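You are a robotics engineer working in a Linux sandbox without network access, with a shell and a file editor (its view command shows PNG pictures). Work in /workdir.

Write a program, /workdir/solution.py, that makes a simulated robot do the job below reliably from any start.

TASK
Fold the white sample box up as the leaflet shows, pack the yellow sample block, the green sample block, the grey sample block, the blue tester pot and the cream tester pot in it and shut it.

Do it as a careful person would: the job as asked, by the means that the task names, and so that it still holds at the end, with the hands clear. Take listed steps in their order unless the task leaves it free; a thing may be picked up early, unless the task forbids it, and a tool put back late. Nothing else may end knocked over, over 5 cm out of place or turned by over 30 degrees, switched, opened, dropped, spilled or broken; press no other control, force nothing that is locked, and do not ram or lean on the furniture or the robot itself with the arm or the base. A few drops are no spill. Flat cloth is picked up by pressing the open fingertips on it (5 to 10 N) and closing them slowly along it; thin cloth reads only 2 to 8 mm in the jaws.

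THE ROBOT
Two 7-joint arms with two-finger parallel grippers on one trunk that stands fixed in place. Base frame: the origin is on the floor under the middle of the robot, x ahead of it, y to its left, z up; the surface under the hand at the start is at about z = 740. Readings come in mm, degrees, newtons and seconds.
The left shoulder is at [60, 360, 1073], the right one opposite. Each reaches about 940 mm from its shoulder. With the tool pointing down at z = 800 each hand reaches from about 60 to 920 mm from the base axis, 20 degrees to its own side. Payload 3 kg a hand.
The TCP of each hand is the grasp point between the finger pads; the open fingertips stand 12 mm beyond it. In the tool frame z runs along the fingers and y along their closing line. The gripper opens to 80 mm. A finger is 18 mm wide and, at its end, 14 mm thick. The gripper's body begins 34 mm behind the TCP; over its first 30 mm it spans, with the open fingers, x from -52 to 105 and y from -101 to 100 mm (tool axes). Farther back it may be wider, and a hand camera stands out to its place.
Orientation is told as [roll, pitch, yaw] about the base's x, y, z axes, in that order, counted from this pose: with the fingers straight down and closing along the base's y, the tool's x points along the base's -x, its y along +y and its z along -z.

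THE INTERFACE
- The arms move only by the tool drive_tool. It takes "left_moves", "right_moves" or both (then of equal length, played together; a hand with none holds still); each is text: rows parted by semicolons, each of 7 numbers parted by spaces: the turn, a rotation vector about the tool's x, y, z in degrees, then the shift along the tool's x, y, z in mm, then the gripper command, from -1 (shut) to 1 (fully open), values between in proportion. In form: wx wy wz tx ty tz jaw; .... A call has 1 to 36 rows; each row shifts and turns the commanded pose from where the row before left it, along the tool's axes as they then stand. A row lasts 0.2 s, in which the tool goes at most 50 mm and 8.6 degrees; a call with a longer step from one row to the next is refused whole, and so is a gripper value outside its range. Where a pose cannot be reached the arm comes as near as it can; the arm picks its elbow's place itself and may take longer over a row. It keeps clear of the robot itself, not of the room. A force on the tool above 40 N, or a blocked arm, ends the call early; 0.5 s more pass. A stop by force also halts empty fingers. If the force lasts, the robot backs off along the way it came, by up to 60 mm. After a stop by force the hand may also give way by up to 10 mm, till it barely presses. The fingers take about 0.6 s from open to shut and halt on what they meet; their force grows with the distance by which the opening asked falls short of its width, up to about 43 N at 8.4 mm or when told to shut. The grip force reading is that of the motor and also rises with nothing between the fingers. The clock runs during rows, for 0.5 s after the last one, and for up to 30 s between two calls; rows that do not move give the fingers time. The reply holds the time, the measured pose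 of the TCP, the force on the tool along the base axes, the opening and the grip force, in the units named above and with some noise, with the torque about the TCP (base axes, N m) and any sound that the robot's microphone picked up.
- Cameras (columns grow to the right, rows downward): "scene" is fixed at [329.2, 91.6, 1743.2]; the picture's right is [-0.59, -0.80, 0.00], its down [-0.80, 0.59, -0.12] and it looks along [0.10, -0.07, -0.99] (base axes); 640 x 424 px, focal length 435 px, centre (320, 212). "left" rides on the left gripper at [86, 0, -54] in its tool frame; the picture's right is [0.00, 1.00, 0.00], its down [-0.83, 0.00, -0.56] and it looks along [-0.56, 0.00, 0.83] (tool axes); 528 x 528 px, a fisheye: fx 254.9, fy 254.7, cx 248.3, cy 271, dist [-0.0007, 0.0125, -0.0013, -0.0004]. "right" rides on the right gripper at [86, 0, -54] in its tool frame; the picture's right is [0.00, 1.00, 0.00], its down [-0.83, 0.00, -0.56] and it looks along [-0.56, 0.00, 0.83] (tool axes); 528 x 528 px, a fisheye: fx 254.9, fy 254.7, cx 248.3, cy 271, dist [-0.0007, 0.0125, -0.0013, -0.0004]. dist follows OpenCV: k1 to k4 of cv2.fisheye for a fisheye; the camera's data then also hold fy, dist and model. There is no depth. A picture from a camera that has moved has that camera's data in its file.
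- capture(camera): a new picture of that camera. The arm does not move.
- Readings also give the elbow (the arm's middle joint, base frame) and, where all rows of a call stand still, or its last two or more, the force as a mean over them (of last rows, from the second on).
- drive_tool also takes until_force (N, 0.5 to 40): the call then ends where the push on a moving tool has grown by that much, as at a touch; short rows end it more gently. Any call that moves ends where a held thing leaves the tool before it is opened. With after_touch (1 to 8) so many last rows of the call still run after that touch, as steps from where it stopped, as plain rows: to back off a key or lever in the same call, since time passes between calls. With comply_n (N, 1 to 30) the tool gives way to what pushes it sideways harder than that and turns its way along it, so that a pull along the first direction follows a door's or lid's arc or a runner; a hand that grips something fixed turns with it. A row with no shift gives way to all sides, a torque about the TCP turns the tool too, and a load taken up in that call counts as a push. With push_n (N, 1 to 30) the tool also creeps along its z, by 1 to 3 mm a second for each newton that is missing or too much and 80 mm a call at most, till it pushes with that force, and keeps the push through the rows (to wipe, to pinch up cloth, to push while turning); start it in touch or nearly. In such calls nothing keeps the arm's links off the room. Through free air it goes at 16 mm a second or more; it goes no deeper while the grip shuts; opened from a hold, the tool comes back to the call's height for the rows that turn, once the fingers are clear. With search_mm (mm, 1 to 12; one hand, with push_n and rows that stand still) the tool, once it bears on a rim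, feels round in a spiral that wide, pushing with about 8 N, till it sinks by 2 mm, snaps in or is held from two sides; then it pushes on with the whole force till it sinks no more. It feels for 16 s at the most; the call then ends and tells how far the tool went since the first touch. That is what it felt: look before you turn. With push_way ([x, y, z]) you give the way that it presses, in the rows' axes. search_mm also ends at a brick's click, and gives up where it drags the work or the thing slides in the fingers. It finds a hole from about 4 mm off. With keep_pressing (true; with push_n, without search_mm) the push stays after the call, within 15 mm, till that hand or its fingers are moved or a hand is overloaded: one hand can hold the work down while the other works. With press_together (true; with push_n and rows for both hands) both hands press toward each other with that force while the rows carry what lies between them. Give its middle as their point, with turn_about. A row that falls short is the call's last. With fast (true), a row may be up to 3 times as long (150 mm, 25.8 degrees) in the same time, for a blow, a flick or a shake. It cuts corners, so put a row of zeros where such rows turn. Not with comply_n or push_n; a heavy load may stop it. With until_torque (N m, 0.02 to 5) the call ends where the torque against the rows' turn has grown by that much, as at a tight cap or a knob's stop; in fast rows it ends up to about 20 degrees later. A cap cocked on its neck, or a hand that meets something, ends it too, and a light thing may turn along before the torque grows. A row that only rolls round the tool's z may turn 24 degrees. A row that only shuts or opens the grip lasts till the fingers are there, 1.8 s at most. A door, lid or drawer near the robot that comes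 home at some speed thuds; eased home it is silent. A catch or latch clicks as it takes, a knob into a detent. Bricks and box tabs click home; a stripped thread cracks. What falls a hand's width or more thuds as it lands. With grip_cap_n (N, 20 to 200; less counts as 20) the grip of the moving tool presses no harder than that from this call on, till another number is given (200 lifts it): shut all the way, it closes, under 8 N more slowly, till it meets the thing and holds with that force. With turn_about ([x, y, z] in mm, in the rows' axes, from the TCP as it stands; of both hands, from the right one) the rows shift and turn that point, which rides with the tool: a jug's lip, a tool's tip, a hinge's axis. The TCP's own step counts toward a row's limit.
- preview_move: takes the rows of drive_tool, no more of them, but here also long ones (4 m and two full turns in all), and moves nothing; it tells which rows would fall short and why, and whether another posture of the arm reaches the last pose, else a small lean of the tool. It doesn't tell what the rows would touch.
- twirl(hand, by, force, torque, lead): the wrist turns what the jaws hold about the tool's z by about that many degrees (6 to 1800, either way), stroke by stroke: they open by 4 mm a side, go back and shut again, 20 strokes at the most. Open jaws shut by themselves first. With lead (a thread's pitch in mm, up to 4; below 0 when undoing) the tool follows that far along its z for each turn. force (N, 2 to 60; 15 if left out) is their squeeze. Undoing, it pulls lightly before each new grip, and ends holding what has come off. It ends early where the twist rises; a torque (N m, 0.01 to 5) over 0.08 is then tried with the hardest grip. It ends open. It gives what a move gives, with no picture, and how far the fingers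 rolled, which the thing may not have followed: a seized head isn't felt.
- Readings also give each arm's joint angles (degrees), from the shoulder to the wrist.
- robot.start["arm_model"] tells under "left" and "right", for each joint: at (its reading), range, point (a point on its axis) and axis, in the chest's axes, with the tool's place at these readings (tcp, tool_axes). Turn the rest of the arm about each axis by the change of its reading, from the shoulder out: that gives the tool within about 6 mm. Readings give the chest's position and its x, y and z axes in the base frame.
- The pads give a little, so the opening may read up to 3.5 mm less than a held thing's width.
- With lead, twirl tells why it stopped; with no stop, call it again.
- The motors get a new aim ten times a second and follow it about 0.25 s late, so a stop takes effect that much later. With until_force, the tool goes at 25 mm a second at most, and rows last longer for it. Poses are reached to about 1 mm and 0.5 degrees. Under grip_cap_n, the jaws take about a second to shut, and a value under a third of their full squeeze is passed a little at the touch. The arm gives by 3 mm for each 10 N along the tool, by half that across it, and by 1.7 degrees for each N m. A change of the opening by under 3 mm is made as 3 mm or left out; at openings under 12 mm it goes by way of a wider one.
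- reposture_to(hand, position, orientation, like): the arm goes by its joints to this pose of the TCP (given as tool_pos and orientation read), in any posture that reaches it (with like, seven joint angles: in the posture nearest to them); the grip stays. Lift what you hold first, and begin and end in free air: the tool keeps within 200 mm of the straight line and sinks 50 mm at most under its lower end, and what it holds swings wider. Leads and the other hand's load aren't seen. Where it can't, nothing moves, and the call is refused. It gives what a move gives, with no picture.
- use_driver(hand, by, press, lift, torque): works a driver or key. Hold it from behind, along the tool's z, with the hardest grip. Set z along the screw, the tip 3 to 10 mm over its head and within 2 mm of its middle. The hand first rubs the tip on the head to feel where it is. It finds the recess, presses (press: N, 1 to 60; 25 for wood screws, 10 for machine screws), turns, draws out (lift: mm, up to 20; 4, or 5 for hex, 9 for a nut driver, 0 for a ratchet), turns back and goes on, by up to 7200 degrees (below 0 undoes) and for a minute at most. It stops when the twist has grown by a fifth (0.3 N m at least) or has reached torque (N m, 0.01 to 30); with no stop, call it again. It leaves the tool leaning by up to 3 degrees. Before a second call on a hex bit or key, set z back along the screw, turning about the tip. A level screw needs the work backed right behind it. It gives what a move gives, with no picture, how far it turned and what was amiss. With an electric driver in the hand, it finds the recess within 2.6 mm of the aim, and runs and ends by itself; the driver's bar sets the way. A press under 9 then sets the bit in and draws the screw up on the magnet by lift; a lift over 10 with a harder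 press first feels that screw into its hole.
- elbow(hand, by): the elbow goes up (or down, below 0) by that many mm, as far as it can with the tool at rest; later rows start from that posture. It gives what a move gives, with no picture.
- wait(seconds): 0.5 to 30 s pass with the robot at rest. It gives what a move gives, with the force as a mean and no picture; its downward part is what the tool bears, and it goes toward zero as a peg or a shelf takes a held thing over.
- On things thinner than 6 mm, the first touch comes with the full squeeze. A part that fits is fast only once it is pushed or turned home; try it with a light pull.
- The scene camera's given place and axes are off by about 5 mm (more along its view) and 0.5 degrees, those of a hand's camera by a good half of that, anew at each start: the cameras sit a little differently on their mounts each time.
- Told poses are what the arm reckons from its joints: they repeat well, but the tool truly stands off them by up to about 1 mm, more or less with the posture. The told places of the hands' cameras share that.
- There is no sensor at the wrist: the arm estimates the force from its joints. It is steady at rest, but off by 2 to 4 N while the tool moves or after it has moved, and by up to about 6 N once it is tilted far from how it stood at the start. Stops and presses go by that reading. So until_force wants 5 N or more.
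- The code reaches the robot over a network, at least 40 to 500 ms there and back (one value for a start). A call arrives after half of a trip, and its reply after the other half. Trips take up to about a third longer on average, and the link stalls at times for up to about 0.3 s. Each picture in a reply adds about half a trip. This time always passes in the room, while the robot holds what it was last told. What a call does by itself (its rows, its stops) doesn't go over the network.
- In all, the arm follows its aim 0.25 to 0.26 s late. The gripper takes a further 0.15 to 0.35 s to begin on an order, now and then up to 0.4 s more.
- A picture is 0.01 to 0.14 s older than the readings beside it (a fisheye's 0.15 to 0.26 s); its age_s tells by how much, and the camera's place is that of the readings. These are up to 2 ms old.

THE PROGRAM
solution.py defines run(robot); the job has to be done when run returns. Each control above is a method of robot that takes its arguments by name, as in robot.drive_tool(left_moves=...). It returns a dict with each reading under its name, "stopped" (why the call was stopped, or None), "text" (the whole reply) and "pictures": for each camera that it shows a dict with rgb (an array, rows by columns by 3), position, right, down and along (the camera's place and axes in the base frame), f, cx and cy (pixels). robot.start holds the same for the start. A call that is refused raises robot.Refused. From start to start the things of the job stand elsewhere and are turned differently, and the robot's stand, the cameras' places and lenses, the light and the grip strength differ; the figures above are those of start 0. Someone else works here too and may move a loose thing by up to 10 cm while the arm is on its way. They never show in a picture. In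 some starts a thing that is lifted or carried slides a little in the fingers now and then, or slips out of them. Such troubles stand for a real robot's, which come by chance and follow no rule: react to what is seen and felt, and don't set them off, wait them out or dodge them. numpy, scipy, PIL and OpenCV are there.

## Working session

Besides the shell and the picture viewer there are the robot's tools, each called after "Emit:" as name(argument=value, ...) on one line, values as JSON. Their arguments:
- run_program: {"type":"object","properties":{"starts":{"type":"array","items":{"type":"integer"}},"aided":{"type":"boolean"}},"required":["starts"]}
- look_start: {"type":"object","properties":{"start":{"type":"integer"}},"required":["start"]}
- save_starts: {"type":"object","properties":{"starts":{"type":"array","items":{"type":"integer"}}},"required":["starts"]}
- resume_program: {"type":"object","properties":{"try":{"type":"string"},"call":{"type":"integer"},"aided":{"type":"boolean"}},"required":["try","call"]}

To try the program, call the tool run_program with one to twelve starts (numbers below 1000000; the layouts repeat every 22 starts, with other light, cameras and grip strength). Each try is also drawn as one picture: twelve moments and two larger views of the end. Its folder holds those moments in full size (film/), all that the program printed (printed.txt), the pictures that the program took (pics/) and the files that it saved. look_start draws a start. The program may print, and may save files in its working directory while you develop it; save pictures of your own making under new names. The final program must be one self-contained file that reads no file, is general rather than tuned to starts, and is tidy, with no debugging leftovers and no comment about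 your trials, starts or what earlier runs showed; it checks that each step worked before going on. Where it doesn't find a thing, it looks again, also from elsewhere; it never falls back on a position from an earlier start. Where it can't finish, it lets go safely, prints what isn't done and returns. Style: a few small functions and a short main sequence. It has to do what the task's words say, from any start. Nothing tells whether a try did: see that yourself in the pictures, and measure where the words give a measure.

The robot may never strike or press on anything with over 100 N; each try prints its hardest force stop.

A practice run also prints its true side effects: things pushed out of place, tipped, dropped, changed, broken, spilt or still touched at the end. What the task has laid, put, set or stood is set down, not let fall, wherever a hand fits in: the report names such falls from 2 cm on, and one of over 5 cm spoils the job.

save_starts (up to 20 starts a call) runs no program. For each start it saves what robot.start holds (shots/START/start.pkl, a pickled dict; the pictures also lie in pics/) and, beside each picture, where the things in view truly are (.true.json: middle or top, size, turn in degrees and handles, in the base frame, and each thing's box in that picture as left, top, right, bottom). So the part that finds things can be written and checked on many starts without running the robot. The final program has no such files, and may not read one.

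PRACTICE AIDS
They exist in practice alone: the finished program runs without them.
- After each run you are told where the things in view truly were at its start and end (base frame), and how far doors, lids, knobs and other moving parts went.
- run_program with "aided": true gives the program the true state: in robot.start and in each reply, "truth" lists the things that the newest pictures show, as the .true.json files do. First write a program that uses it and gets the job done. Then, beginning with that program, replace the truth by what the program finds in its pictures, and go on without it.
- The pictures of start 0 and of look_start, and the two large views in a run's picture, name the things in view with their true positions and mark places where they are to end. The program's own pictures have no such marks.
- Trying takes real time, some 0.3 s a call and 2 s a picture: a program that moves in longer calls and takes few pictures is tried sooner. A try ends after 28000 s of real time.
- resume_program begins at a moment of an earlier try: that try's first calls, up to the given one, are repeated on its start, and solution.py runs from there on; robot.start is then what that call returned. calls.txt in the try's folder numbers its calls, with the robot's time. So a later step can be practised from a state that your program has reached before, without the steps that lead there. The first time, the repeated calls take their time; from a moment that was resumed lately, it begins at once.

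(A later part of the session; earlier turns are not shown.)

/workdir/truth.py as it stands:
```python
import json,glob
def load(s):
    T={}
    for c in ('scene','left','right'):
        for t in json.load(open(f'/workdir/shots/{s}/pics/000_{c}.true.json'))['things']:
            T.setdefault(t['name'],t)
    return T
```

Emit:
run_program(starts=[0], aided=true)

```text
start 0: the program ran to its end; ended at 19 s after 21 calls; force stops 0; side effects: none; picture: runs/003_start0/film.png
truly, at the start (base frame, mm): white sample box middle [379.0, 91.0, 742.0], turned -19.0 degrees; yellow sample block middle [633.0, 239.0, 749.0], turned 62.0 degrees; white sample box inside top [379.0, 92.0, 743.0], turned -19.0 degrees; green sample block middle [595.0, 147.0, 749.0], turned -93.0 degrees; grey sample block middle [646.0, 64.0, 749.0], turned -69.0 degrees; blue tester pot middle [531.0, -122.0, 749.0], turned 6.0 degrees; cream tester pot middle [524.0, -201.0, 749.0], turned -131.0 degrees; white sample box lid flap middle [477.0, 375.0, 741.0], turned to -0.0 degrees (shut 90.0, open 0.0); leaflet middle [811.0, 24.0, 873.0], turned -94.0 degrees; white sample box right lid wing middle [537.0, 256.0, 741.0], turned to 0.0 degrees (shut 90.0, open 0.0); white sample box lid middle [446.0, 285.0, 741.0], turned to 0.1 degrees (shut 90.0, open 0.0); utility room door lever middle [866.0, -491.0, 1021.0], turned to -0.0 degrees (shut 0.0, open 40.0); white sample box right front ear middle [443.0, -45.0, 742.0], turned to 0.0 degrees (shut 90.0, open 0.0); sprayer pump barrel middle [804.0, 493.0, 815.0], turned -60.0 degrees; white sample box right back ear middle [512.0, 155.0, 742.0], turned to -0.0 degrees (shut 90.0, open 0.0); white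 sample box left lid wing middle [357.0, 319.0, 741.0], turned to 0.0 degrees (shut 90.0, open 0.0)
truly, at the end (base frame, mm): white sample box middle [379.0, 91.0, 742.0], turned -19.0 degrees; yellow sample block middle [633.0, 239.0, 749.0], turned 62.0 degrees; white sample box inside top [379.0, 92.0, 743.0], turned -19.0 degrees; green sample block middle [595.0, 147.0, 749.0], turned -93.0 degrees; grey sample block middle [646.0, 64.0, 749.0], turned -69.0 degrees; blue tester pot middle [531.0, -122.0, 749.0], turned 6.0 degrees; cream tester pot middle [524.0, -201.0, 749.0], turned -131.0 degrees; white sample box lid middle [446.0, 285.0, 741.0], turned to 0.1 degrees (shut 90.0, open 0.0); white sample box right lid wing middle [537.0, 256.0, 741.0], turned to 0.0 degrees (shut 90.0, open 0.0); white sample box lid flap middle [477.0, 375.0, 741.0], turned to -0.0 degrees (shut 90.0, open 0.0); white sample box back wall middle [413.0, 190.0, 742.0], turned to -0.1 degrees (shut 90.0, open 0.0); white sample box left lid wing middle [357.0, 319.0, 741.0], turned to 0.0 degrees (shut 90.0, open 0.0); white sample box right back ear middle [512.0, 155.0, 742.0], turned to -0.0 degrees (shut 90.0, open 0.0); white sample box left back ear middle [314.0, 224.0, 742.0], turned to -0.0 degrees (shut 90.0, open 0.0); white sample box right side middle [478.0, 56.0, 742.0], turned to -0.0 degrees (shut 90.0, open 0.0); white sample box left side middle [280.0, 125.0, 742.0], turned to -0.0 degrees (shut 90.0, open 0.0)
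truly, parts that move: white sample box lid flap turns from 90 (shut) to 0 (open) degrees: -0 at the start, -0 to -0 on the way, -0 at the end; white sample box right lid wing turns from 90 (shut) to 0 (open) degrees: 0 at the start, 0 to 0 on the way, 0 at the end; white sample box lid turns from 90 (shut) to 0 (open) degrees: 0.1 at the start, 0.1 to 0.1 on the way, 0.1 at the end; utility room door lever turns from 0 (shut) to 40 (open) degrees: -0 at the start, -0 to -0 on the way, -0 at the end; white sample box right front ear turns from 90 (shut) to 0 (open) degrees: 0 at the start, 0 to 0 on the way, 0 at the end; white sample box right back ear turns from 90 (shut) to 0 (open) degrees: -0 at the start, -0 to -0 on the way, -0 at the end; white sample box left lid wing turns from 90 (shut) to 0 (open) degrees: 0 at the start, 0 to 0 on the way, 0 at the end; white sample box right side turns from 90 (shut) to 0 (open) degrees: -0 at the start, -0 to -0 on the way, -0 at the end
urn about the tool's z of: [110.0, -280.0]
chest position: [-0.1, 0.4, 1073.0]
chest axes: [[1.0, -0.0001, -0.0001], [0.0001, 1.0, -0.0003], [0.0001, 0.0003, 1.0]] []
time_s: 7.8
left_tool_pos: [449.6, 449.2, 1100.0]
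left_orientation: [0.0, 0.0, 0.0]
left_wrist_force: [-0.1, -1.0, -0.2]
left_ft_torque: [0.3, -0.35, 0.09]
left_gripper_width: 79.9
left_finger_force: 0.1
left_joint angles: [-8.2, -27.4, -4.2, 141.9, -2.1, 65.5, -11.0]
left_elbow: [-12.9, 356.1, 1390.9]
right_tool_pos: [620.8, 23.1, 899.6]
right_orientation: [-0.1, -30.1, -0.1]
right_wrist_force: [0.0, 1.4, -0.7]
right_ft_torque: [-0.24, 0.12, 0.02]
right_gripper_width: 79.9
right_finger_force: 0.1
right_joint angles: [42.7, 28.6, -9.2, 112.6, -42.6, 18.9, 73.9]
right_elbow: [233.0, -218.8, 1312.0]
right joints allow a turn about the tool's z of: [110.0, -290.0]
chest position: [-0.1, 0.0, 1073.0]
chest axes: [[1.0, 0.0, 0.0], [0.0, 1.0, 0.0001], [0.0, -0.0001, 1.0]] []
time_s: 10.1
left_tool_pos: [449.5, 449.4, 1100.0]
left_orientation: [0.0, 0.0, 0.0]
left_wrist_force: [-1.4, -0.6, 0.5]
left_ft_torque: [0.21, -0.48, 0.16]
left_gripper_width: 79.9
left_finger_force: 0.0
left_joint angles: [-8.2, -27.4, -4.2, 141.9, -2.1, 65.5, -11.0]
left_elbow: [-12.9, 356.1, 1390.9]
right_tool_pos: [689.8, -78.8, 1000.2]
right_orientation: [0.0, -29.9, 0.0]
right_wrist_force: [-1.4, 2.1, -0.3]
right_ft_torque: [-0.37, -0.06, -0.13]
right_gripper_width: 79.9
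right_finger_force: 0.0
right_joint angles: [27.0, 19.1, -2.9, 112.7, -28.8, 23.3, 48.5]
right_elbow: [223.0, -282.0, 1344.8]
right joints allow a turn about the tool's z of: [130.0, -270.0]
chest position: [-0.1, 0.1, 1073.0]
chest axes: [[1.0, 0.0, 0.0], [0.0, 1.0, 0.0], [0.0, 0.0, 1.0]] []
time_s: 12.3
left_tool_pos: [449.5, 449.4, 1100.0]
left_orientation: [0.0, 0.0, 0.0]
left_wrist_force: [-2.0, -1.0, 0.4]
left_ft_torque: [0.32, -0.58, 0.1]
left_gripper_width: 79.9
left_finger_force: 0.0
left_joint angles: [-8.2, -27.4, -4.2, 141.9, -2.1, 65.5, -11.0]
left_elbow: [-12.9, 356.1, 1390.9]
right_tool_pos: [620.9, -80.5, 900.4]
right_orientation: [0.0, -29.9, 0.0]
right_wrist_force: [-1.7, 2.8, -1.1]
right_ft_torque: [-0.39, -0.06, -0.19]
right_gripper_width: 79.9
right_finger_force: 0.1
right_joint angles: [37.5, 21.9, -14.0, 124.6, -47.3, 10.0, 70.8]
right_elbow: [224.9, -258.9, 1335.9]
right joints allow a turn about the tool's z of: [130.0, -290.0]
chest position: [-0.1, 0.1, 1073.0]
chest axes: [[1.0, 0.0, 0.0], [0.0, 1.0, 0.0], [0.0, 0.0, 1.0]] []
```

```bash
cd /workdir/runs/003_start0; ls . pics; cat calls.txt | head -30; python3 - <<'E'
import cv2,json,glob,numpy as np,sys
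sys.path.insert(0,'/workdir/dev')
open('/workdir/dev/cam.py','w').write('''
import cv2,json,numpy as np
def loadpic(f):
    d=json.load(open(f[:-4]+'.json')); d={k:(np.array(v) if isinstance(v,list) else v) for k,v in d.items()}
    d['rgb']=cv2.imread(f)[:,:,::-1].copy(); return d
def project(c,P):
    P=np.asarray(P,float)-c['position']
    x,y,z=P@c['right'],P@c['down'],P@c['along']
    if c.get('model')=='fisheye':
        r=np.hypot(x,y)+1e-9; t=np.arctan2(r,z); k=c['dist']
        td=t*(1+k[0]*t**2+k[1]*t**4+k[2]*t**6+k[3]*t**8)
        return np.stack([c['cx']+c['f']*td*x/r,c['cy']+c['fy']*td*y/r],-1)
    return np.stack([c['cx']+c['f']*x/z,c['cy']+c['f']*y/z],-1)
def ortho(c,o,u,v,w,h,s):
    a,b=np.meshgrid(np.arange(int(w*s))/s,np.arange(int(h*s))/s)
    P=np.asarray(o)+a[...,None]*np.asarray(u)+b[...,None]*np.asarray(v)
    q=project(c,P).astype(np.float32)
    return cv2.remap(c['rgb'],q[...,0],q[...,1],cv2.INTER_CUBIC)
''')
E
```

```text
.:
calls.txt
film
film.png
pics
printed.txt
solution.py

pics:
000_left.json
000_left.png
000_right.json
000_right.png
000_scene.json
000_scene.png
003_right.json
003_right.png
005_right.json
005_right.png
008_right.json
008_right.png
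010_right.json
010_right.png
012_right.json
012_right.png
015_right.json
015_right.png
018_right.json
018_right.png
020_right.json
020_right.png
023_right.json
023_right.png
024_scene.json
024_scene.png
1 1.4 s drive_tool
2 3.6 s drive_tool
3 3.7 s capture
4 4.9 s drive_tool
5 5.0 s capture
6 6.4 s drive_tool
7 6.5 s capture
8 7.8 s drive_tool
9 7.8 s capture
10 10.1 s drive_tool
11 10.2 s capture
12 12.3 s drive_tool
13 12.4 s capture
14 13.8 s drive_tool
15 15.5 s drive_tool
16 15.6 s capture
17 16.8 s drive_tool
18 16.9 s capture
19 18.5 s drive_tool
20 18.6 s capture
21 18.7 s capture
```

```bash
cd /workdir/runs/003_start0; python3 - <<'E'
import cv2,json,glob,numpy as np,sys
sys.path.insert(0,'/workdir/dev')
from cam import *
a=np.radians(-4); fx=np.array([np.cos(a),np.sin(a),0]); fy=np.array([-np.sin(a),np.cos(a),0])
up=fx*np.sin(np.radians(26))+np.array([0,0,1])*np.cos(np.radians(26))
bottom=np.array([811,24,740])-96*fx
o=bottom+up*310+fy*220
ims=[ortho(loadpic(f'pics/{n}_right.png'),o,-fy,-up,440,320,2.1) for n in ('003','008','012','010')]
cv2.imwrite('/workdir/v/leaf.png',np.vstack([np.hstack(ims[:2]),np.hstack(ims[2:])])[:,:,::-1])
a=np.radians(-19); bx=np.array([np.cos(a),np.sin(a),0]); by=np.array([-np.sin(a),np.cos(a),0])
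o=np.array([379,91,742.5])+by*340+bx*150
ims=[ortho(loadpic(f'pics/{n}_right.png'),o,-by,-bx,540,300,2) for n in ('018','023')]
cv2.imwrite('/workdir/v/blank.png',np.vstack(ims)[:,:,::-1])
E
```

```text
(no output)
```

View /workdir/v/leaf.png

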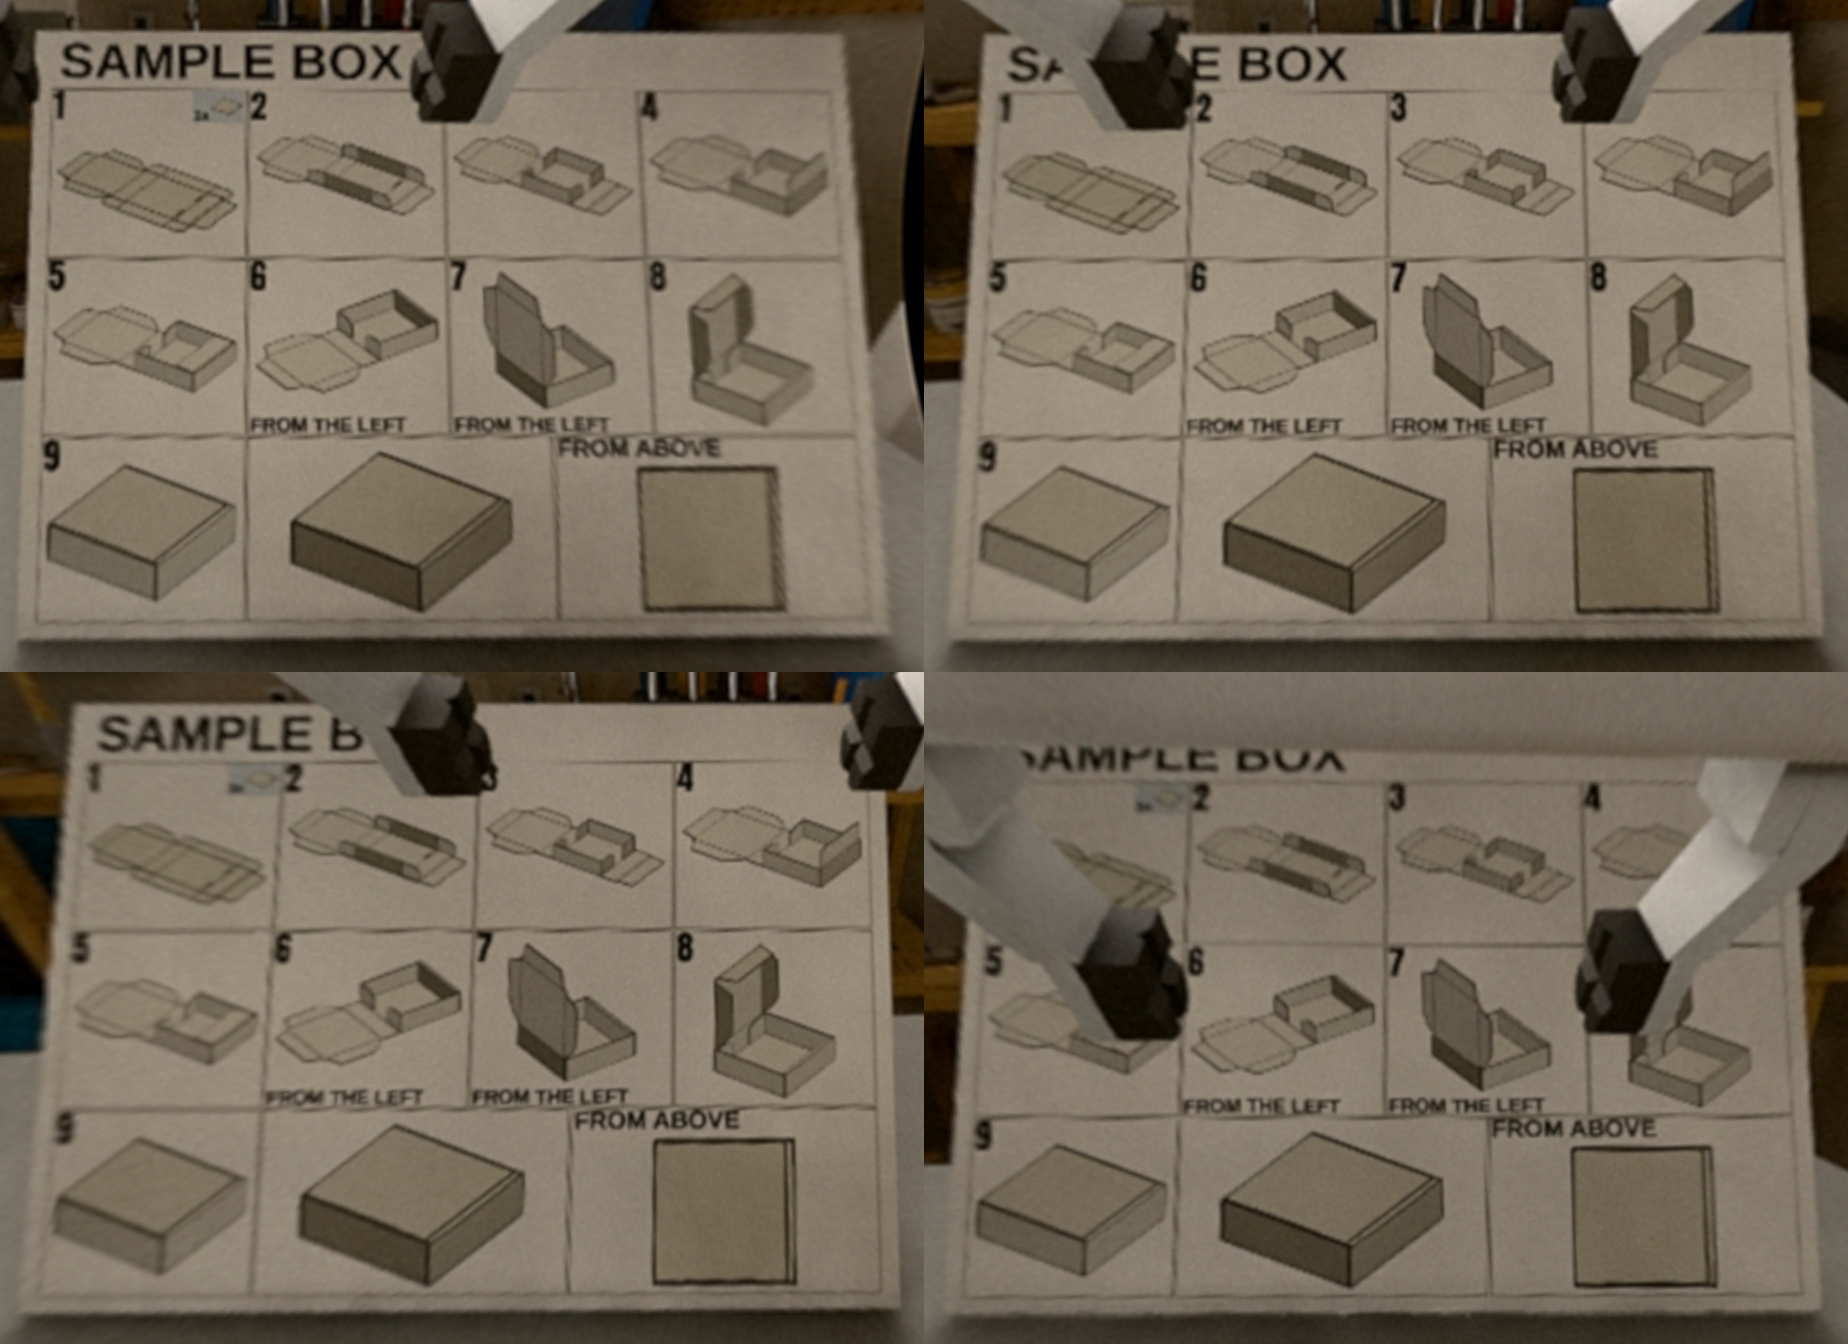

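View /workdir/v/blank.png

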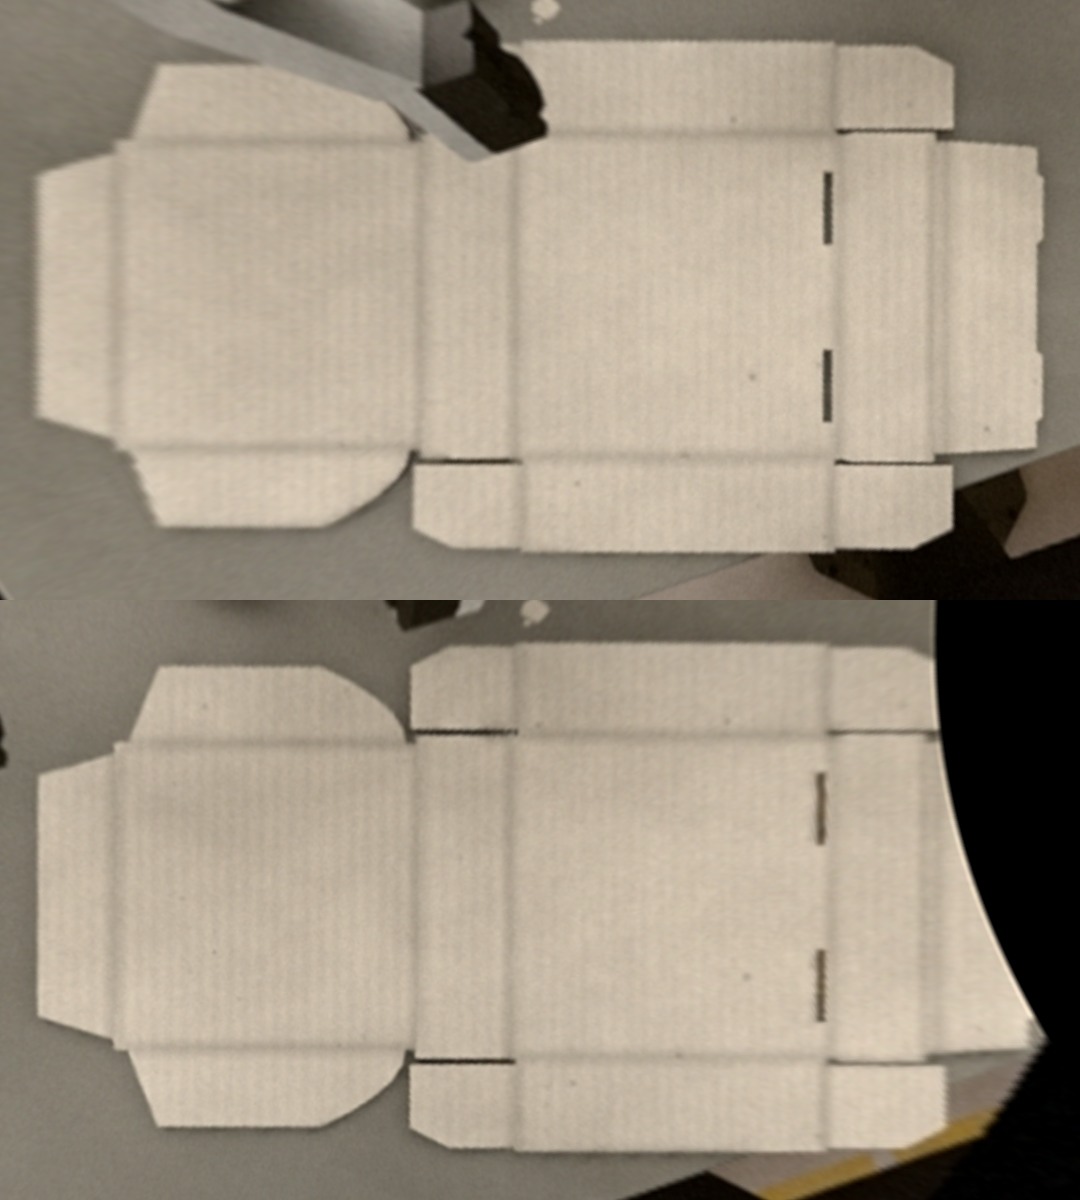

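```bash
cd /workdir
python3 -c "import mujoco" ; which gcc g++ cc; cd dev; cat > base.py <<'E'
import numpy as np
import cv2
from scipy.spatial.transform import Rotation as Rot

DOWN = np.diag([-1.0, 1.0, -1.0])
HANDS = ('left', 'right')
np.set_printoptions(precision=1, suppress=True, linewidth=200)


def rot(axis, deg):
    return Rot.from_rotvec(np.asarray(axis, float) * np.radians(deg)).as_matrix()


def ori(rpy):
    return Rot.from_euler('xyz', rpy, degrees=True).as_matrix() @ DOWN

X, Y, Z = np.eye(3)

class Rig:
    def __init__(self, robot):
        self.robot = robot
        self.last = robot.start
        self.jaw = {h: robot.start[h + '_gripper_width'] for h in HANDS}

    def pose(self, h):
        return np.array(self.last[h + '_tool_pos'], float), ori(self.last[h + '_orientation'])

    def force(self, h):
        return np.array(self.last[h + '_wrist_force'])

    def rows(self, h, path, step, turn):
        p0, R0 = self.pose(h)
        out = []
        for p, R in path:
            p = np.asarray(p, float)
            R = R0 if R is None else R
            rv = Rot.from_matrix(R0.T @ R).as_rotvec()
            n = int(max(1, np.ceil(np.linalg.norm(p - p0) / step), np.ceil(np.degrees(np.linalg.norm(rv)) / turn)))
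            Rk = R0
            for k in range(n):
                out.append(list(np.degrees(rv) / n) + list(Rk.T @ (p - p0) / n) + [self.jaw[h] / 40 - 1])
                Rk = Rk @ Rot.from_rotvec(rv / n).as_matrix()
            p0, R0 = p, R
        return out

    def path(self, h, path, jaw=None, step=45, turn=8, **kw):
        if jaw is not None:
            self.jaw[h] = jaw
        rows = self.rows(h, path, step, turn)
        for i in range(0, len(rows), 36):
            txt = ';'.join(' '.join('%.3f' % v for v in r) for r in rows[i:i + 36])
            self.last = self.robot.drive_tool(**{h + '_moves': txt}, **kw)
            if self.last['stopped']:
                print('  stopped:', self.last['stopped'])
                break
        return self.last

    def go(self, h, p, R=None, **kw):
        return self.path(h, [(p, R)], **kw)

    def say(self, h, tag='', B=None):
        p, R = self.pose(h)
        f = self.force(h)
        if B is not None:
            p, f = B.R.T @ (p - B.o), B.R.T @ f
        print(tag, h[0], 'p', p, 'F', f, 'w', self.last[h + '_gripper_width'], 'g', self.last[h + '_finger_force'], [l for l in self.last['text'].split('\n') if 'sound' in l.lower() or 'heard' in l.lower()] or '')


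class Frame:
    def __init__(self, x, y, yaw):
        self.o = np.array([x, y, 740.0])
        self.R = rot(Z, yaw)

    def __call__(self, x, y, z):
        return self.o + self.R @ np.array([x, y, z], float)


def tbox(r):
    for t in r['truth']:
        if t['name'] == 'white sample box':
            return Frame(t['centre'][0], t['centre'][1], t['yaw'])


def hinges(g, tag='', cams=('scene',)):
    T = {}
    for c in cams:
        r = g.robot.capture(camera=c)
        T.update({t['name']: t for t in r['truth']})
    b = T.get('white sample box')
    print(tag, 'BOX', b and (b['centre'], b['yaw'], b['tilt']), {n[17:]: t['now'] for n, t in T.items() if n.startswith('white sample box') and 'now' in t})
E
cat > t2.py <<'E'
def run(robot):
    g = Rig(robot)
    print(type(robot.start['truth']), str(robot.start['truth'])[:200])
    g.go('right', [480, -100, 900], jaw=30)
    RL = rot(X, -50) @ rot(Z, -90) @ DOWN
    RL = rot(X, -50) @ rot(Z, -90) @ DOWN
    g.go('left', [480, 60, 900], RL); g.say('left')
    for yaw in (90, 0):
        g.go('right', [480, -100, 920], rot(Z, yaw) @ DOWN)
        r=g.go('right', [480, -10, 920], rot(Z, yaw) @ DOWN); g.say('right'); print(r['text'][-300:])
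        robot.capture(camera='left')
        robot.capture(camera='scene')
    g.go('right', [480, -100, 920], DOWN)
    g.go('left', [480, 350, 1000], DOWN)
    g.go('right', [430, -280, 770], DOWN, jaw=0); g.say('right')
    for k in range(3):
        g.go('right', g.pose('right')[0]); g.say('right', 'zero')
    g.go('right', [430, -280, 740], until_force=5); g.say('right', 'table')
    for k in range(2):
        g.go('right', g.pose('right')[0]); g.say('right', 'zero')
    for k in range(3):
        g.go('right', g.pose('right')[0] - Z); g.say('right', 'down1')
    for k in range(2):
        g.go('right', g.pose('right')[0]); g.say('right', 'zero')
    for k in range(5):
        g.go('right', g.pose('right')[0] + Z); g.say('right', 'up1')
    g.go('right', [430, -280, 770]); g.say('right')
    g.go('right', [430, 0, 770]); g.say('right')
    g.go('right', [430, 0, 740], until_force=5, step=2); g.say('right', 'card')
    print(g.last['text'])
    g.go('right', [430, 0, 850])
E
cat base.py t2.py > ../solution.py
```

```text
which: no gcc in (/usr/local/sbin:/usr/local/bin:/usr/sbin:/usr/bin:/sbin:/bin)
which: no g++ in (/usr/local/sbin:/usr/local/bin:/usr/sbin:/usr/bin:/sbin:/bin)
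which: no cc in (/usr/local/sbin:/usr/local/bin:/usr/sbin:/usr/bin:/sbin:/bin)
```

Emit:
run_program(starts=[4], aided=true)

```text
start 4: the program crashed; ended at 2 s after 2 calls; force stops 0; side effects: none; picture: runs/004_start4/film.png
truly, at the start (base frame, mm): white sample box middle [427.0, 6.0, 742.0], turned -2.0 degrees; yellow sample block middle [610.0, 242.0, 749.0], turned 153.0 degrees; white sample box inside top [427.0, 8.0, 743.0], turned -2.0 degrees; green sample block middle [634.0, 125.0, 749.0], turned -52.0 degrees; grey sample block middle [612.0, -97.0, 749.0], turned 76.0 degrees; blue tester pot middle [544.0, -192.0, 749.0], turned -110.0 degrees; cream tester pot middle [615.0, -207.0, 749.0], turned 18.0 degrees; white sample box right lid wing middle [531.0, 210.0, 741.0], turned to 0.0 degrees (shut 90.0, open 0.0); white sample box lid middle [435.0, 211.0, 741.0], turned to 0.1 degrees (shut 90.0, open 0.0); white sample box right back ear middle [536.0, 106.0, 742.0], turned to -0.0 degrees (shut 90.0, open 0.0); white sample box lid flap middle [440.0, 306.0, 741.0], turned to -0.0 degrees (shut 90.0, open 0.0); white sample box back wall middle [431.0, 111.0, 742.0], turned to -0.1 degrees (shut 90.0, open 0.0); white sample box left lid wing middle [341.0, 218.0, 741.0], turned to 0.0 degrees (shut 90.0, open 0.0); white sample box left back ear middle [326.0, 115.0, 742.0], turned to -0.0 degrees (shut 90.0, open 0.0); white sample box right side middle [532.0, 1.0, 742.0], turned to -0.0 degrees (shut 90.0, open 0.0); white sample box right front ear middle [527.0, -106.0, 742.0], turned to 0.0 degrees (shut 90.0, open 0.0)
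truly, at the end (base frame, mm): white sample box middle [427.0, 6.0, 742.0], turned -2.0 degrees; yellow sample block middle [610.0, 242.0, 749.0], turned 153.0 degrees; white sample box inside top [427.0, 8.0, 743.0], turned -2.0 degrees; green sample block middle [634.0, 125.0, 749.0], turned -52.0 degrees; grey sample block middle [612.0, -97.0, 749.0], turned 76.0 degrees; blue tester pot middle [544.0, -192.0, 749.0], turned -110.0 degrees; cream tester pot middle [615.0, -207.0, 749.0], turned 18.0 degrees; white sample box right front ear middle [527.0, -106.0, 742.0], turned to 0.0 degrees (shut 90.0, open 0.0); white sample box front wall middle [422.0, -99.0, 742.0], turned to 0.0 degrees (shut 90.0, open 0.0); white sample box wall top middle [421.0, -126.0, 742.0], turned to 0.0 degrees (shut 90.0, open 0.0); white sample box inner wall middle [420.0, -153.0, 742.0], turned to 0.0 degrees (shut 90.0, open 0.0); white sample box right side middle [532.0, 1.0, 742.0], turned to -0.0 degrees (shut 90.0, open 0.0); white sample box left front ear middle [317.0, -97.0, 742.0], turned to 0.0 degrees (shut 90.0, open 0.0); white sample box right lid wing middle [531.0, 210.0, 741.0], turned to 0.0 degrees (shut 90.0, open 0.0); white sample box left side middle [322.0, 10.0, 742.0], turned to -0.0 degrees (shut 90.0, open 0.0); white sample box lid middle [435.0, 211.0, 741.0], turned to 0.1 degrees (shut 90.0, open 0.0)
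truly, parts that move: white sample box right lid wing turns from 90 (shut) to 0 (open) degrees: 0 at the start, 0 to 0 on the way, 0 at the end; white sample box lid turns from 90 (shut) to 0 (open) degrees: 0.1 at the start, 0.1 to 0.1 on the way, 0.1 at the end; white sample box right back ear turns from 90 (shut) to 0 (open) degrees: -0 at the start, -0 to -0 on the way, -0 at the end; white sample box lid flap turns from 90 (shut) to 0 (open) degrees: -0 at the start, -0 to -0 on the way, -0 at the end; white sample box back wall turns from 90 (shut) to 0 (open) degrees: -0.1 at the start, -0.1 to -0.1 on the way, -0.1 at the end; white sample box left lid wing turns from 90 (shut) to 0 (open) degrees: 0 at the start, 0 to 0 on the way, 0 at the end; white sample box left back ear turns from 90 (shut) to 0 (open) degrees: -0 at the start, -0 to -0 on the way, -0 at the end; white sample box right side turns from 90 (shut) to 0 (open) degrees: -0 at the start, -0 to -0 on the way, -0 at the end
<class 'list'> [{'name': 'white sample box', 'centre': [427.0, 6.0, 742.0], 'size': [163.0, 163.0, 3.0], 'yaw': -2.0, 'tilt': 0, 'foot_top_z': [740.0, 743.0]}, {'name': 'yellow sample block', 'centre': [610.0, 242.0
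Traceback (most recent call last):
  File "solution.py", line 97, in run
    g.go('left', [480, 60, 900], RL); g.say('left')
    ~~~~^^^^^^^^^^^^^^^^^^^^^^^^^^^^
  File "solution.py", line 59, in go
    return self.path(h, [(p, R)], **kw)
           ~~~~~~~~~^^^^^^^^^^^^^^^^^^^
  File "solution.py", line 52, in path
    self.last = self.robot.drive_tool(**{h + '_moves': txt}, **kw)
                ~~~~~~~~~~~~~~~~~~~~~^^^^^^^^^^^^^^^^^^^^^^^^^^^^^
Refused: 1.002 is not a number from -1 to 1
```

```bash
cd /workdir/dev; sed -i "s|\[self.jaw\[h\] / 40 - 1\]|[min(1, self.jaw[h] / 40 - 1)]|" base.py; cat base.py t2.py > ../solution.py
```

```text
(no output)
```

Emit:
run_program(starts=[4], aided=true)

```text
start 4: the program ran to its end; ended at 46 s after 33 calls; force stops 1, the hardest at 40 N; side effects: none; picture: runs/005_start4/film.png
truly, at the start (base frame, mm): white sample box middle [427.0, 6.0, 742.0], turned -2.0 degrees; yellow sample block middle [610.0, 242.0, 749.0], turned 153.0 degrees; white sample box inside top [427.0, 8.0, 743.0], turned -2.0 degrees; green sample block middle [634.0, 125.0, 749.0], turned -52.0 degrees; grey sample block middle [612.0, -97.0, 749.0], turned 76.0 degrees; blue tester pot middle [544.0, -192.0, 749.0], turned -110.0 degrees; cream tester pot middle [615.0, -207.0, 749.0], turned 18.0 degrees; white sample box right lid wing middle [531.0, 210.0, 741.0], turned to 0.0 degrees (shut 90.0, open 0.0); white sample box lid middle [435.0, 211.0, 741.0], turned to 0.1 degrees (shut 90.0, open 0.0); white sample box right back ear middle [536.0, 106.0, 742.0], turned to -0.0 degrees (shut 90.0, open 0.0); white sample box lid flap middle [440.0, 306.0, 741.0], turned to -0.0 degrees (shut 90.0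, open 0.0); white sample box back wall middle [431.0, 111.0, 742.0], turned to -0.1 degrees (shut 90.0, open 0.0); white sample box left lid wing middle [341.0, 218.0, 741.0], turned to 0.0 degrees (shut 90.0, open 0.0); white sample box left back ear middle [326.0, 115.0, 742.0], turned to -0.0 degrees (shut 90.0, open 0.0); white sample box right side middle [532.0, 1.0, 742.0], turned to -0.0 degrees (shut 90.0, open 0.0); white sample box right front ear middle [527.0, -106.0, 742.0], turned to 0.0 degrees (shut 90.0, open 0.0)
truly, at the end (base frame, mm): white sample box middle [427.0, 6.0, 742.0], turned -2.0 degrees; yellow sample block middle [610.0, 242.0, 749.0], turned 153.0 degrees; white sample box inside top [427.0, 8.0, 743.0], turned -2.0 degrees; green sample block middle [634.0, 125.0, 749.0], turned -52.0 degrees; grey sample block middle [612.0, -97.0, 749.0], turned 76.0 degrees; blue tester pot middle [544.0, -192.0, 749.0], turned -110.0 degrees; cream tester pot middle [615.0, -207.0, 749.0], turned 18.0 degrees; white sample box front wall middle [422.0, -99.0, 742.0], turned to 0.0 degrees (shut 90.0, open 0.0); white sample box right side middle [532.0, 1.0, 742.0], turned to 0.0 degrees (shut 90.0, open 0.0); white sample box left side middle [322.0, 10.0, 742.0], turned to 0.0 degrees (shut 90.0, open 0.0); white sample box back wall middle [431.0, 111.0, 742.0], turned to -0.0 degrees (shut 90.0, open 0.0); white sample box wall top middle [421.0, -126.0, 742.0], turned to 0.0 degrees (shut 90.0, open 0.0); white sample box right front ear middle [527.0, -106.0, 742.0], turned to 0.0 degrees (shut 90.0, open 0.0); white sample box left front ear middle [317.0, -97.0, 742.0], turned to 0.0 degrees (shut 90.0, open 0.0); white sample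 box right back ear middle [536.0, 106.0, 742.0], turned to 0.0 degrees (shut 90.0, open 0.0); white sample box inner wall middle [420.0, -153.0, 742.0], turned to 0.0 degrees (shut 90.0, open 0.0)
truly, parts that move: white sample box right lid wing turns from 90 (shut) to 0 (open) degrees: 0 at the start, 0 to 0 on the way, 0 at the end; white sample box lid turns from 90 (shut) to 0 (open) degrees: 0.1 at the start, 0.1 to 0.1 on the way, 0.1 at the end; white sample box right back ear turns from 90 (shut) to 0 (open) degrees: -0 at the start, -0 to -0 on the way, 0 at the end; white sample box lid flap turns from 90 (shut) to 0 (open) degrees: -0 at the start, -0 to -0 on the way, -0 at the end; white sample box back wall turns from 90 (shut) to 0 (open) degrees: -0.1 at the start, -0.1 to -0 on the way, -0 at the end; white sample box left lid wing turns from 90 (shut) to 0 (open) degrees: 0 at the start, 0 to 0 on the way, 0 at the end; white sample box left back ear turns from 90 (shut) to 0 (open) degrees: -0 at the start, -0 to -0 on the way, -0 at the end; white sample box right side turns from 90 (shut) to 0 (open) degrees: -0 at the start, -0 to -0 on the way, 0 at the end
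429.4 -279.3  769.6] F [ 0.3 -1.6  1.8] w 0.0 g 27.2 
zero r p [ 429.4 -279.3  769.6] F [ 0.3 -1.5  1.7] w 0.0 g 26.9 
zero r p [ 429.4 -279.3  769.6] F [ 0.2 -1.6  1.8] w 0.0 g 27.0 
  stopped: stopped in row 1 (right hand): the force on the tool passed its limit at 40 N (the readings are from after the stop); the commanded pose is now the measured one
table r p [ 430.5 -279.5  752.2] F [-0.4 -2.7  0.9] w 9.9 g 0.1 
zero r p [ 430.5 -279.6  752.2] F [-0.4 -2.2  1.2] w 0.0 g 0.0 
zero r p [ 430.5 -279.6  752.2] F [-0.5 -2.3  1.2] w 0.0 g 0.0 
down1 r p [ 430.5 -279.5  752.2] F [-1.1 -2.6  4.1] w 0.0 g 0.0 
down1 r p [ 430.5 -279.5  752.1] F [-1.8 -3.   6.9] w 0.0 g 0.0 
down1 r p [ 430.5 -279.5  752.1] F [-2.5 -2.9  9.7] w 0.0 g 0.1 
zero r p [ 430.5 -279.5  752.1] F [-2.5 -2.9  9.4] w 0.0 g 0.1 
zero r p [ 430.5 -279.5  752.1] F [-2.5 -3.   9.5] w 0.0 g 0.1 
up1 r p [ 430.5 -279.5  752.1] F [-1.7 -2.8  6.4] w 0.0 g 0.2 
up1 r p [ 430.5 -279.5  752.2] F [-0.8 -2.5  3.7] w 0.0 g 0.0 
up1 r p [ 430.5 -279.5  752.2] F [-0.1 -2.3  0.9] w 0.0 g 0.1 
up1 r p [ 430.5 -279.9  753.4] F [ 0.9 -1.5 -0.2] w 0.0 g 0.0 
up1 r p [ 430.6 -279.8  754. ] F [ 0.4 -1.   1. ] w 0.0 g 0.0 
 r p [ 429.4 -279.8  770.3] F [ 1.  -1.4 -0.9] w 0.0 g 0.1 
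 r p [430.6   0.9 769.7] F [ 1.  -2.9  0.6] w 0.0 g 0.1 
  stopped: stopped in row 10 (right hand): the force on the tool changed by as much as was asked; the commanded pose now lies on the row's line, as far along as the tool got
card r p [430.7  -0.7 755.3] F [ 0.6 -1.3  2.2] w 0.0 g 0.1 
time_s: 44.9
left_tool_pos: [479.9, 349.7, 1000.7]
left_orientation: [0.3, -0.2, -0.1]
left_wrist_force: [1.6, 0.2, -0.2]
left_ft_torque: [0.0, 0.15, 0.18]
left_gripper_width: 80.1
left_finger_force: 0.0
left_joint angles: [-5.9, -16.8, 7.4, 148.0, 2.5, 48.4, -0.6]
left_elbow: [48.1, 347.8, 1398.9]
right_tool_pos: [430.7, -0.7, 755.3]
right_orientation: [0.0, 0.1, -0.1]
right_wrist_force: [0.6, -1.3, 2.2]
right_ft_torque: [0.28, 0.03, -0.19]
right_gripper_width: 0.0
right_finger_force: 0.1
right_joint angles: [39.8, 30.8, 3.5, 131.4, -5.6, 18.0, 48.2]
right_elbow: [234.8, -207.0, 1302.1]
right joints allow a turn about the tool's z of: [120.0, -300.0]
chest position: [-0.0, -0.0, 1073.1]
chest axes: [[1.0, 0.0, 0.0], [0.0, 1.0, 0.0], [0.0, 0.0, 1.0]]
stops so far: 1, the hardest at 40 N
stopped in row 10 (right hand): the force on the tool changed by as much as was asked; the commanded pose now lies on the row's line, as far along as the tool got
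```

```bash
cd /workdir/runs/005_start4; head -c 1500 printed.txt; ls pics | grep png; python3 - <<'E'
import cv2,json,glob,numpy as np,sys
sys.path.insert(0,'/workdir/dev')
from cam import *
fs=sorted(glob.glob('pics/*_left.png'))[1:]
ims=[]
for f in fs:
    c=loadpic(f)
    im=ortho(c,[480+70,-10,920+70],[-1,0,0],[0,0,-1],140,100,6)
    ims.append(im)
cv2.imwrite('/workdir/v/a.png',np.hstack(ims)[:,:,::-1])
E
```

```text
<class 'list'> [{'name': 'white sample box', 'centre': [427.0, 6.0, 742.0], 'size': [163.0, 163.0, 3.0], 'yaw': -2.0, 'tilt': 0, 'foot_top_z': [740.0, 743.0]}, {'name': 'yellow sample block', 'centre': [610.0, 242.0
 l p [479.7  60.1 900.1] F [ 2.5 -0.4  0.7] w 80.1 g 0.2 
 r p [479.4  -9.4 920.1] F [-0.3 -3.2 -0.9] w 30.3 g 0.1 
_finger_force: 0.1
right_joint angles: [18.2, 12.9, 21.9, 127.3, -7.6, 40.9, -44.7]
right_elbow: [189.1, -286.1, 1363.8]
right joints allow a turn about the tool's z of: [170.0, -200.0]
chest position: [-0.1, -0.1, 1073.1]
chest axes: [[1.0, 0.0, 0.0001], [0.0, 1.0, 0.0001], [-0.0001, -0.0001, 1.0]]
 r p [483.2 -20.8 917.5] F [ -0.2 -33.4   0.1] w 30.3 g 0.1 
ht_finger_force: 0.1
right_joint angles: [23.4, 11.7, 15.0, 129.2, -2.1, 38.4, 40.0]
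right_elbow: [182.0, -284.1, 1366.0]
right joints allow a turn about the tool's z of: [80.0, -290.0]
chest position: [-0.0, -0.1, 1073.1]
chest axes: [[1.0, 0.0, -0.0001], [0.0, 1.0, 0.0001], [0.0001, -0.0001, 1.0]]
 r p [ 429.2 -279.6  769.4] F [ 0.3 -1.7  1.8] w 0.0 g 26.0 
zero r p [ 429.4 -279.3  769.6] F [ 0.3 -1.6  1.8] w 0.0 g 27.2 
zero r p [ 429.4 -279.3  769.6] F [ 0.3 -1.5  1.7] w 0.0 g 26.9 
zero r p [ 429.4 -279.3  769.6] F [ 0.2 -1.6  1.8] w 0.0 g 27.0 
  stopped: stopped in row 1 (right hand): the force on the tool passed its limit at 40 N (the readings are from after the stop); the commanded pose is now the measured one
table r p [ 430.5 -279.5  752.2] F [-0.4 -2.7  0.9] w 9.9 g 0.1 
zero r p [ 4000_left.png
000_right.png
000_scene.png
007_left.png
008_scene.png
011_left.png
012_scene.png
```

View /workdir/v/a.png

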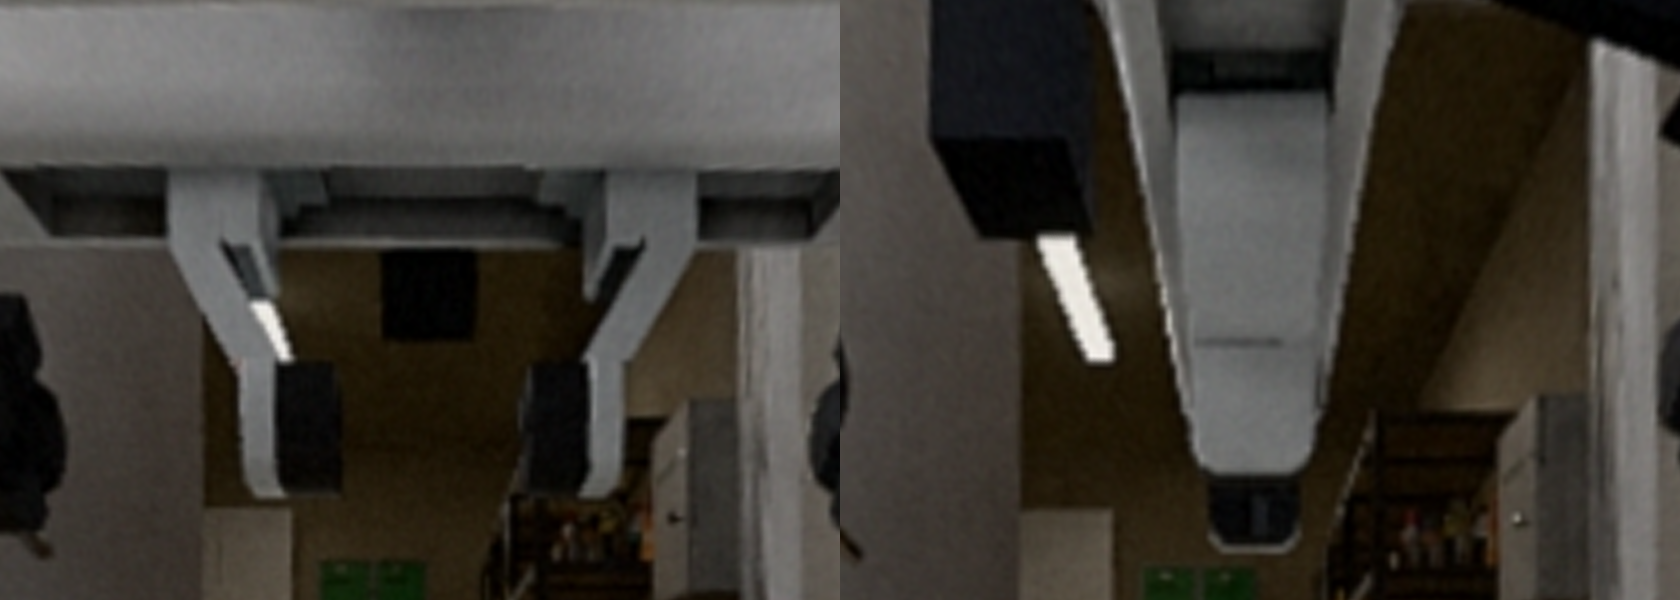

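```bash
cd /workdir/dev
python3 - <<'E'
s=open('base.py').read()
s=s.replace("""        self.jaw = {h:""","""        self.cmd = {h: self.pose(h) for h in HANDS}
        self.jaw = {h:""")
s=s.replace("""        p0, R0 = self.pose(h)
        out = []""","""        p0, R0 = self.cmd[h]
        out = []""")
s=s.replace("""            p0, R0 = p, R
""","""            p0, R0 = p, R
        self.cmd[h] = p0, R0
""")
s=s.replace("""                print('  stopped:', self.last['stopped'])
""","""                if 'as much as was asked' not in self.last['stopped']:
                    print('  stopped:', self.last['stopped'])
                self.cmd[h] = self.pose(h)
""")
s+='''

def H(B, yaw, lx=0, ly=0):
    return B.R @ rot(Y, ly) @ rot(X, lx) @ rot(Z, yaw) @ DOWN


def at(pt, R, off):
    return np.asarray(pt) - R @ np.asarray(off, float)
'''
open('base.py','w').write(s)
E
cat > t3.py <<'E'
def run(robot):
    g = Rig(robot)
    B = tbox(robot.start)
    RL = H(B, -90, -10)
    g.go('left', B(0, 150, 150), RL, jaw=60)
    g.go('right', B(-100, -120, 150), H(B, 90), jaw=80)
    g.go('left', B(0, 70, 25), RL)
    g.go('left', B(0, 70, 10), until_force=6, step=2); g.say('left', 'touch', B)
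    g.go('left', g.cmd['left'][0] - 4 * Z); g.say('left', 'press', B)
    R = H(B, 90, 0, -4)
    off = (0, 40, 12)
    sgn = np.sign((R @ Y) @ B.R[:, 0])
    off = (0, -sgn * 40, 12)
    y = -55
    g.go('right', at(B(-135, y, 12), R, off), R)
    g.go('right', at(B(-135, y, -3), R, off), until_force=5, step=2); g.say('right', 'table', B)
    z0 = (g.pose('right')[0] + R @ off)[2] - 740
    print('z0', z0)
    g.go('right', at(B(-135, y, z0 + .3), R, off)); g.say('right', 'rest', B)
    for x in (-130, -128.5, -127.5, -126.5):
        g.go('right', at(B(x, y, z0 + .3), R, off)); g.say('right', 'x %s' % x, B)
    def arc(a, r=45):
        a = np.radians(a)
        return at(B(-81.5 - r * np.cos(a), y, z0 + .3 + r * np.sin(a)), R, off), R
    for a0, a1 in ((0, 10), (10, 30), (30, 60)):
        g.path('right', [arc(a) for a in np.linspace(a0, a1, 6)[1:]]); g.say('right', 'a %s' % a1, B); g.say('left', '', B)
        hinges(g, 'a %s' % a1, ('left',))
    g.go('right', at(B(-125, y, 36), R, off)); hinges(g, 'release', ('left',))
    for x in (-83, -73, -63):
        g.go('right', at(B(x, y, 34), R, off), step=8); g.say('right', 'x %s' % x, B); hinges(g, 'push', ('left',))
        g.go('right', at(B(-115, y, 36), R, off), step=8); hinges(g, 'release', ('left',))
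    robot.wait(seconds=20); hinges(g, 'later', ('left', 'scene'))
E
cat base.py t3.py > ../solution.py
```

```text
(no output)
```

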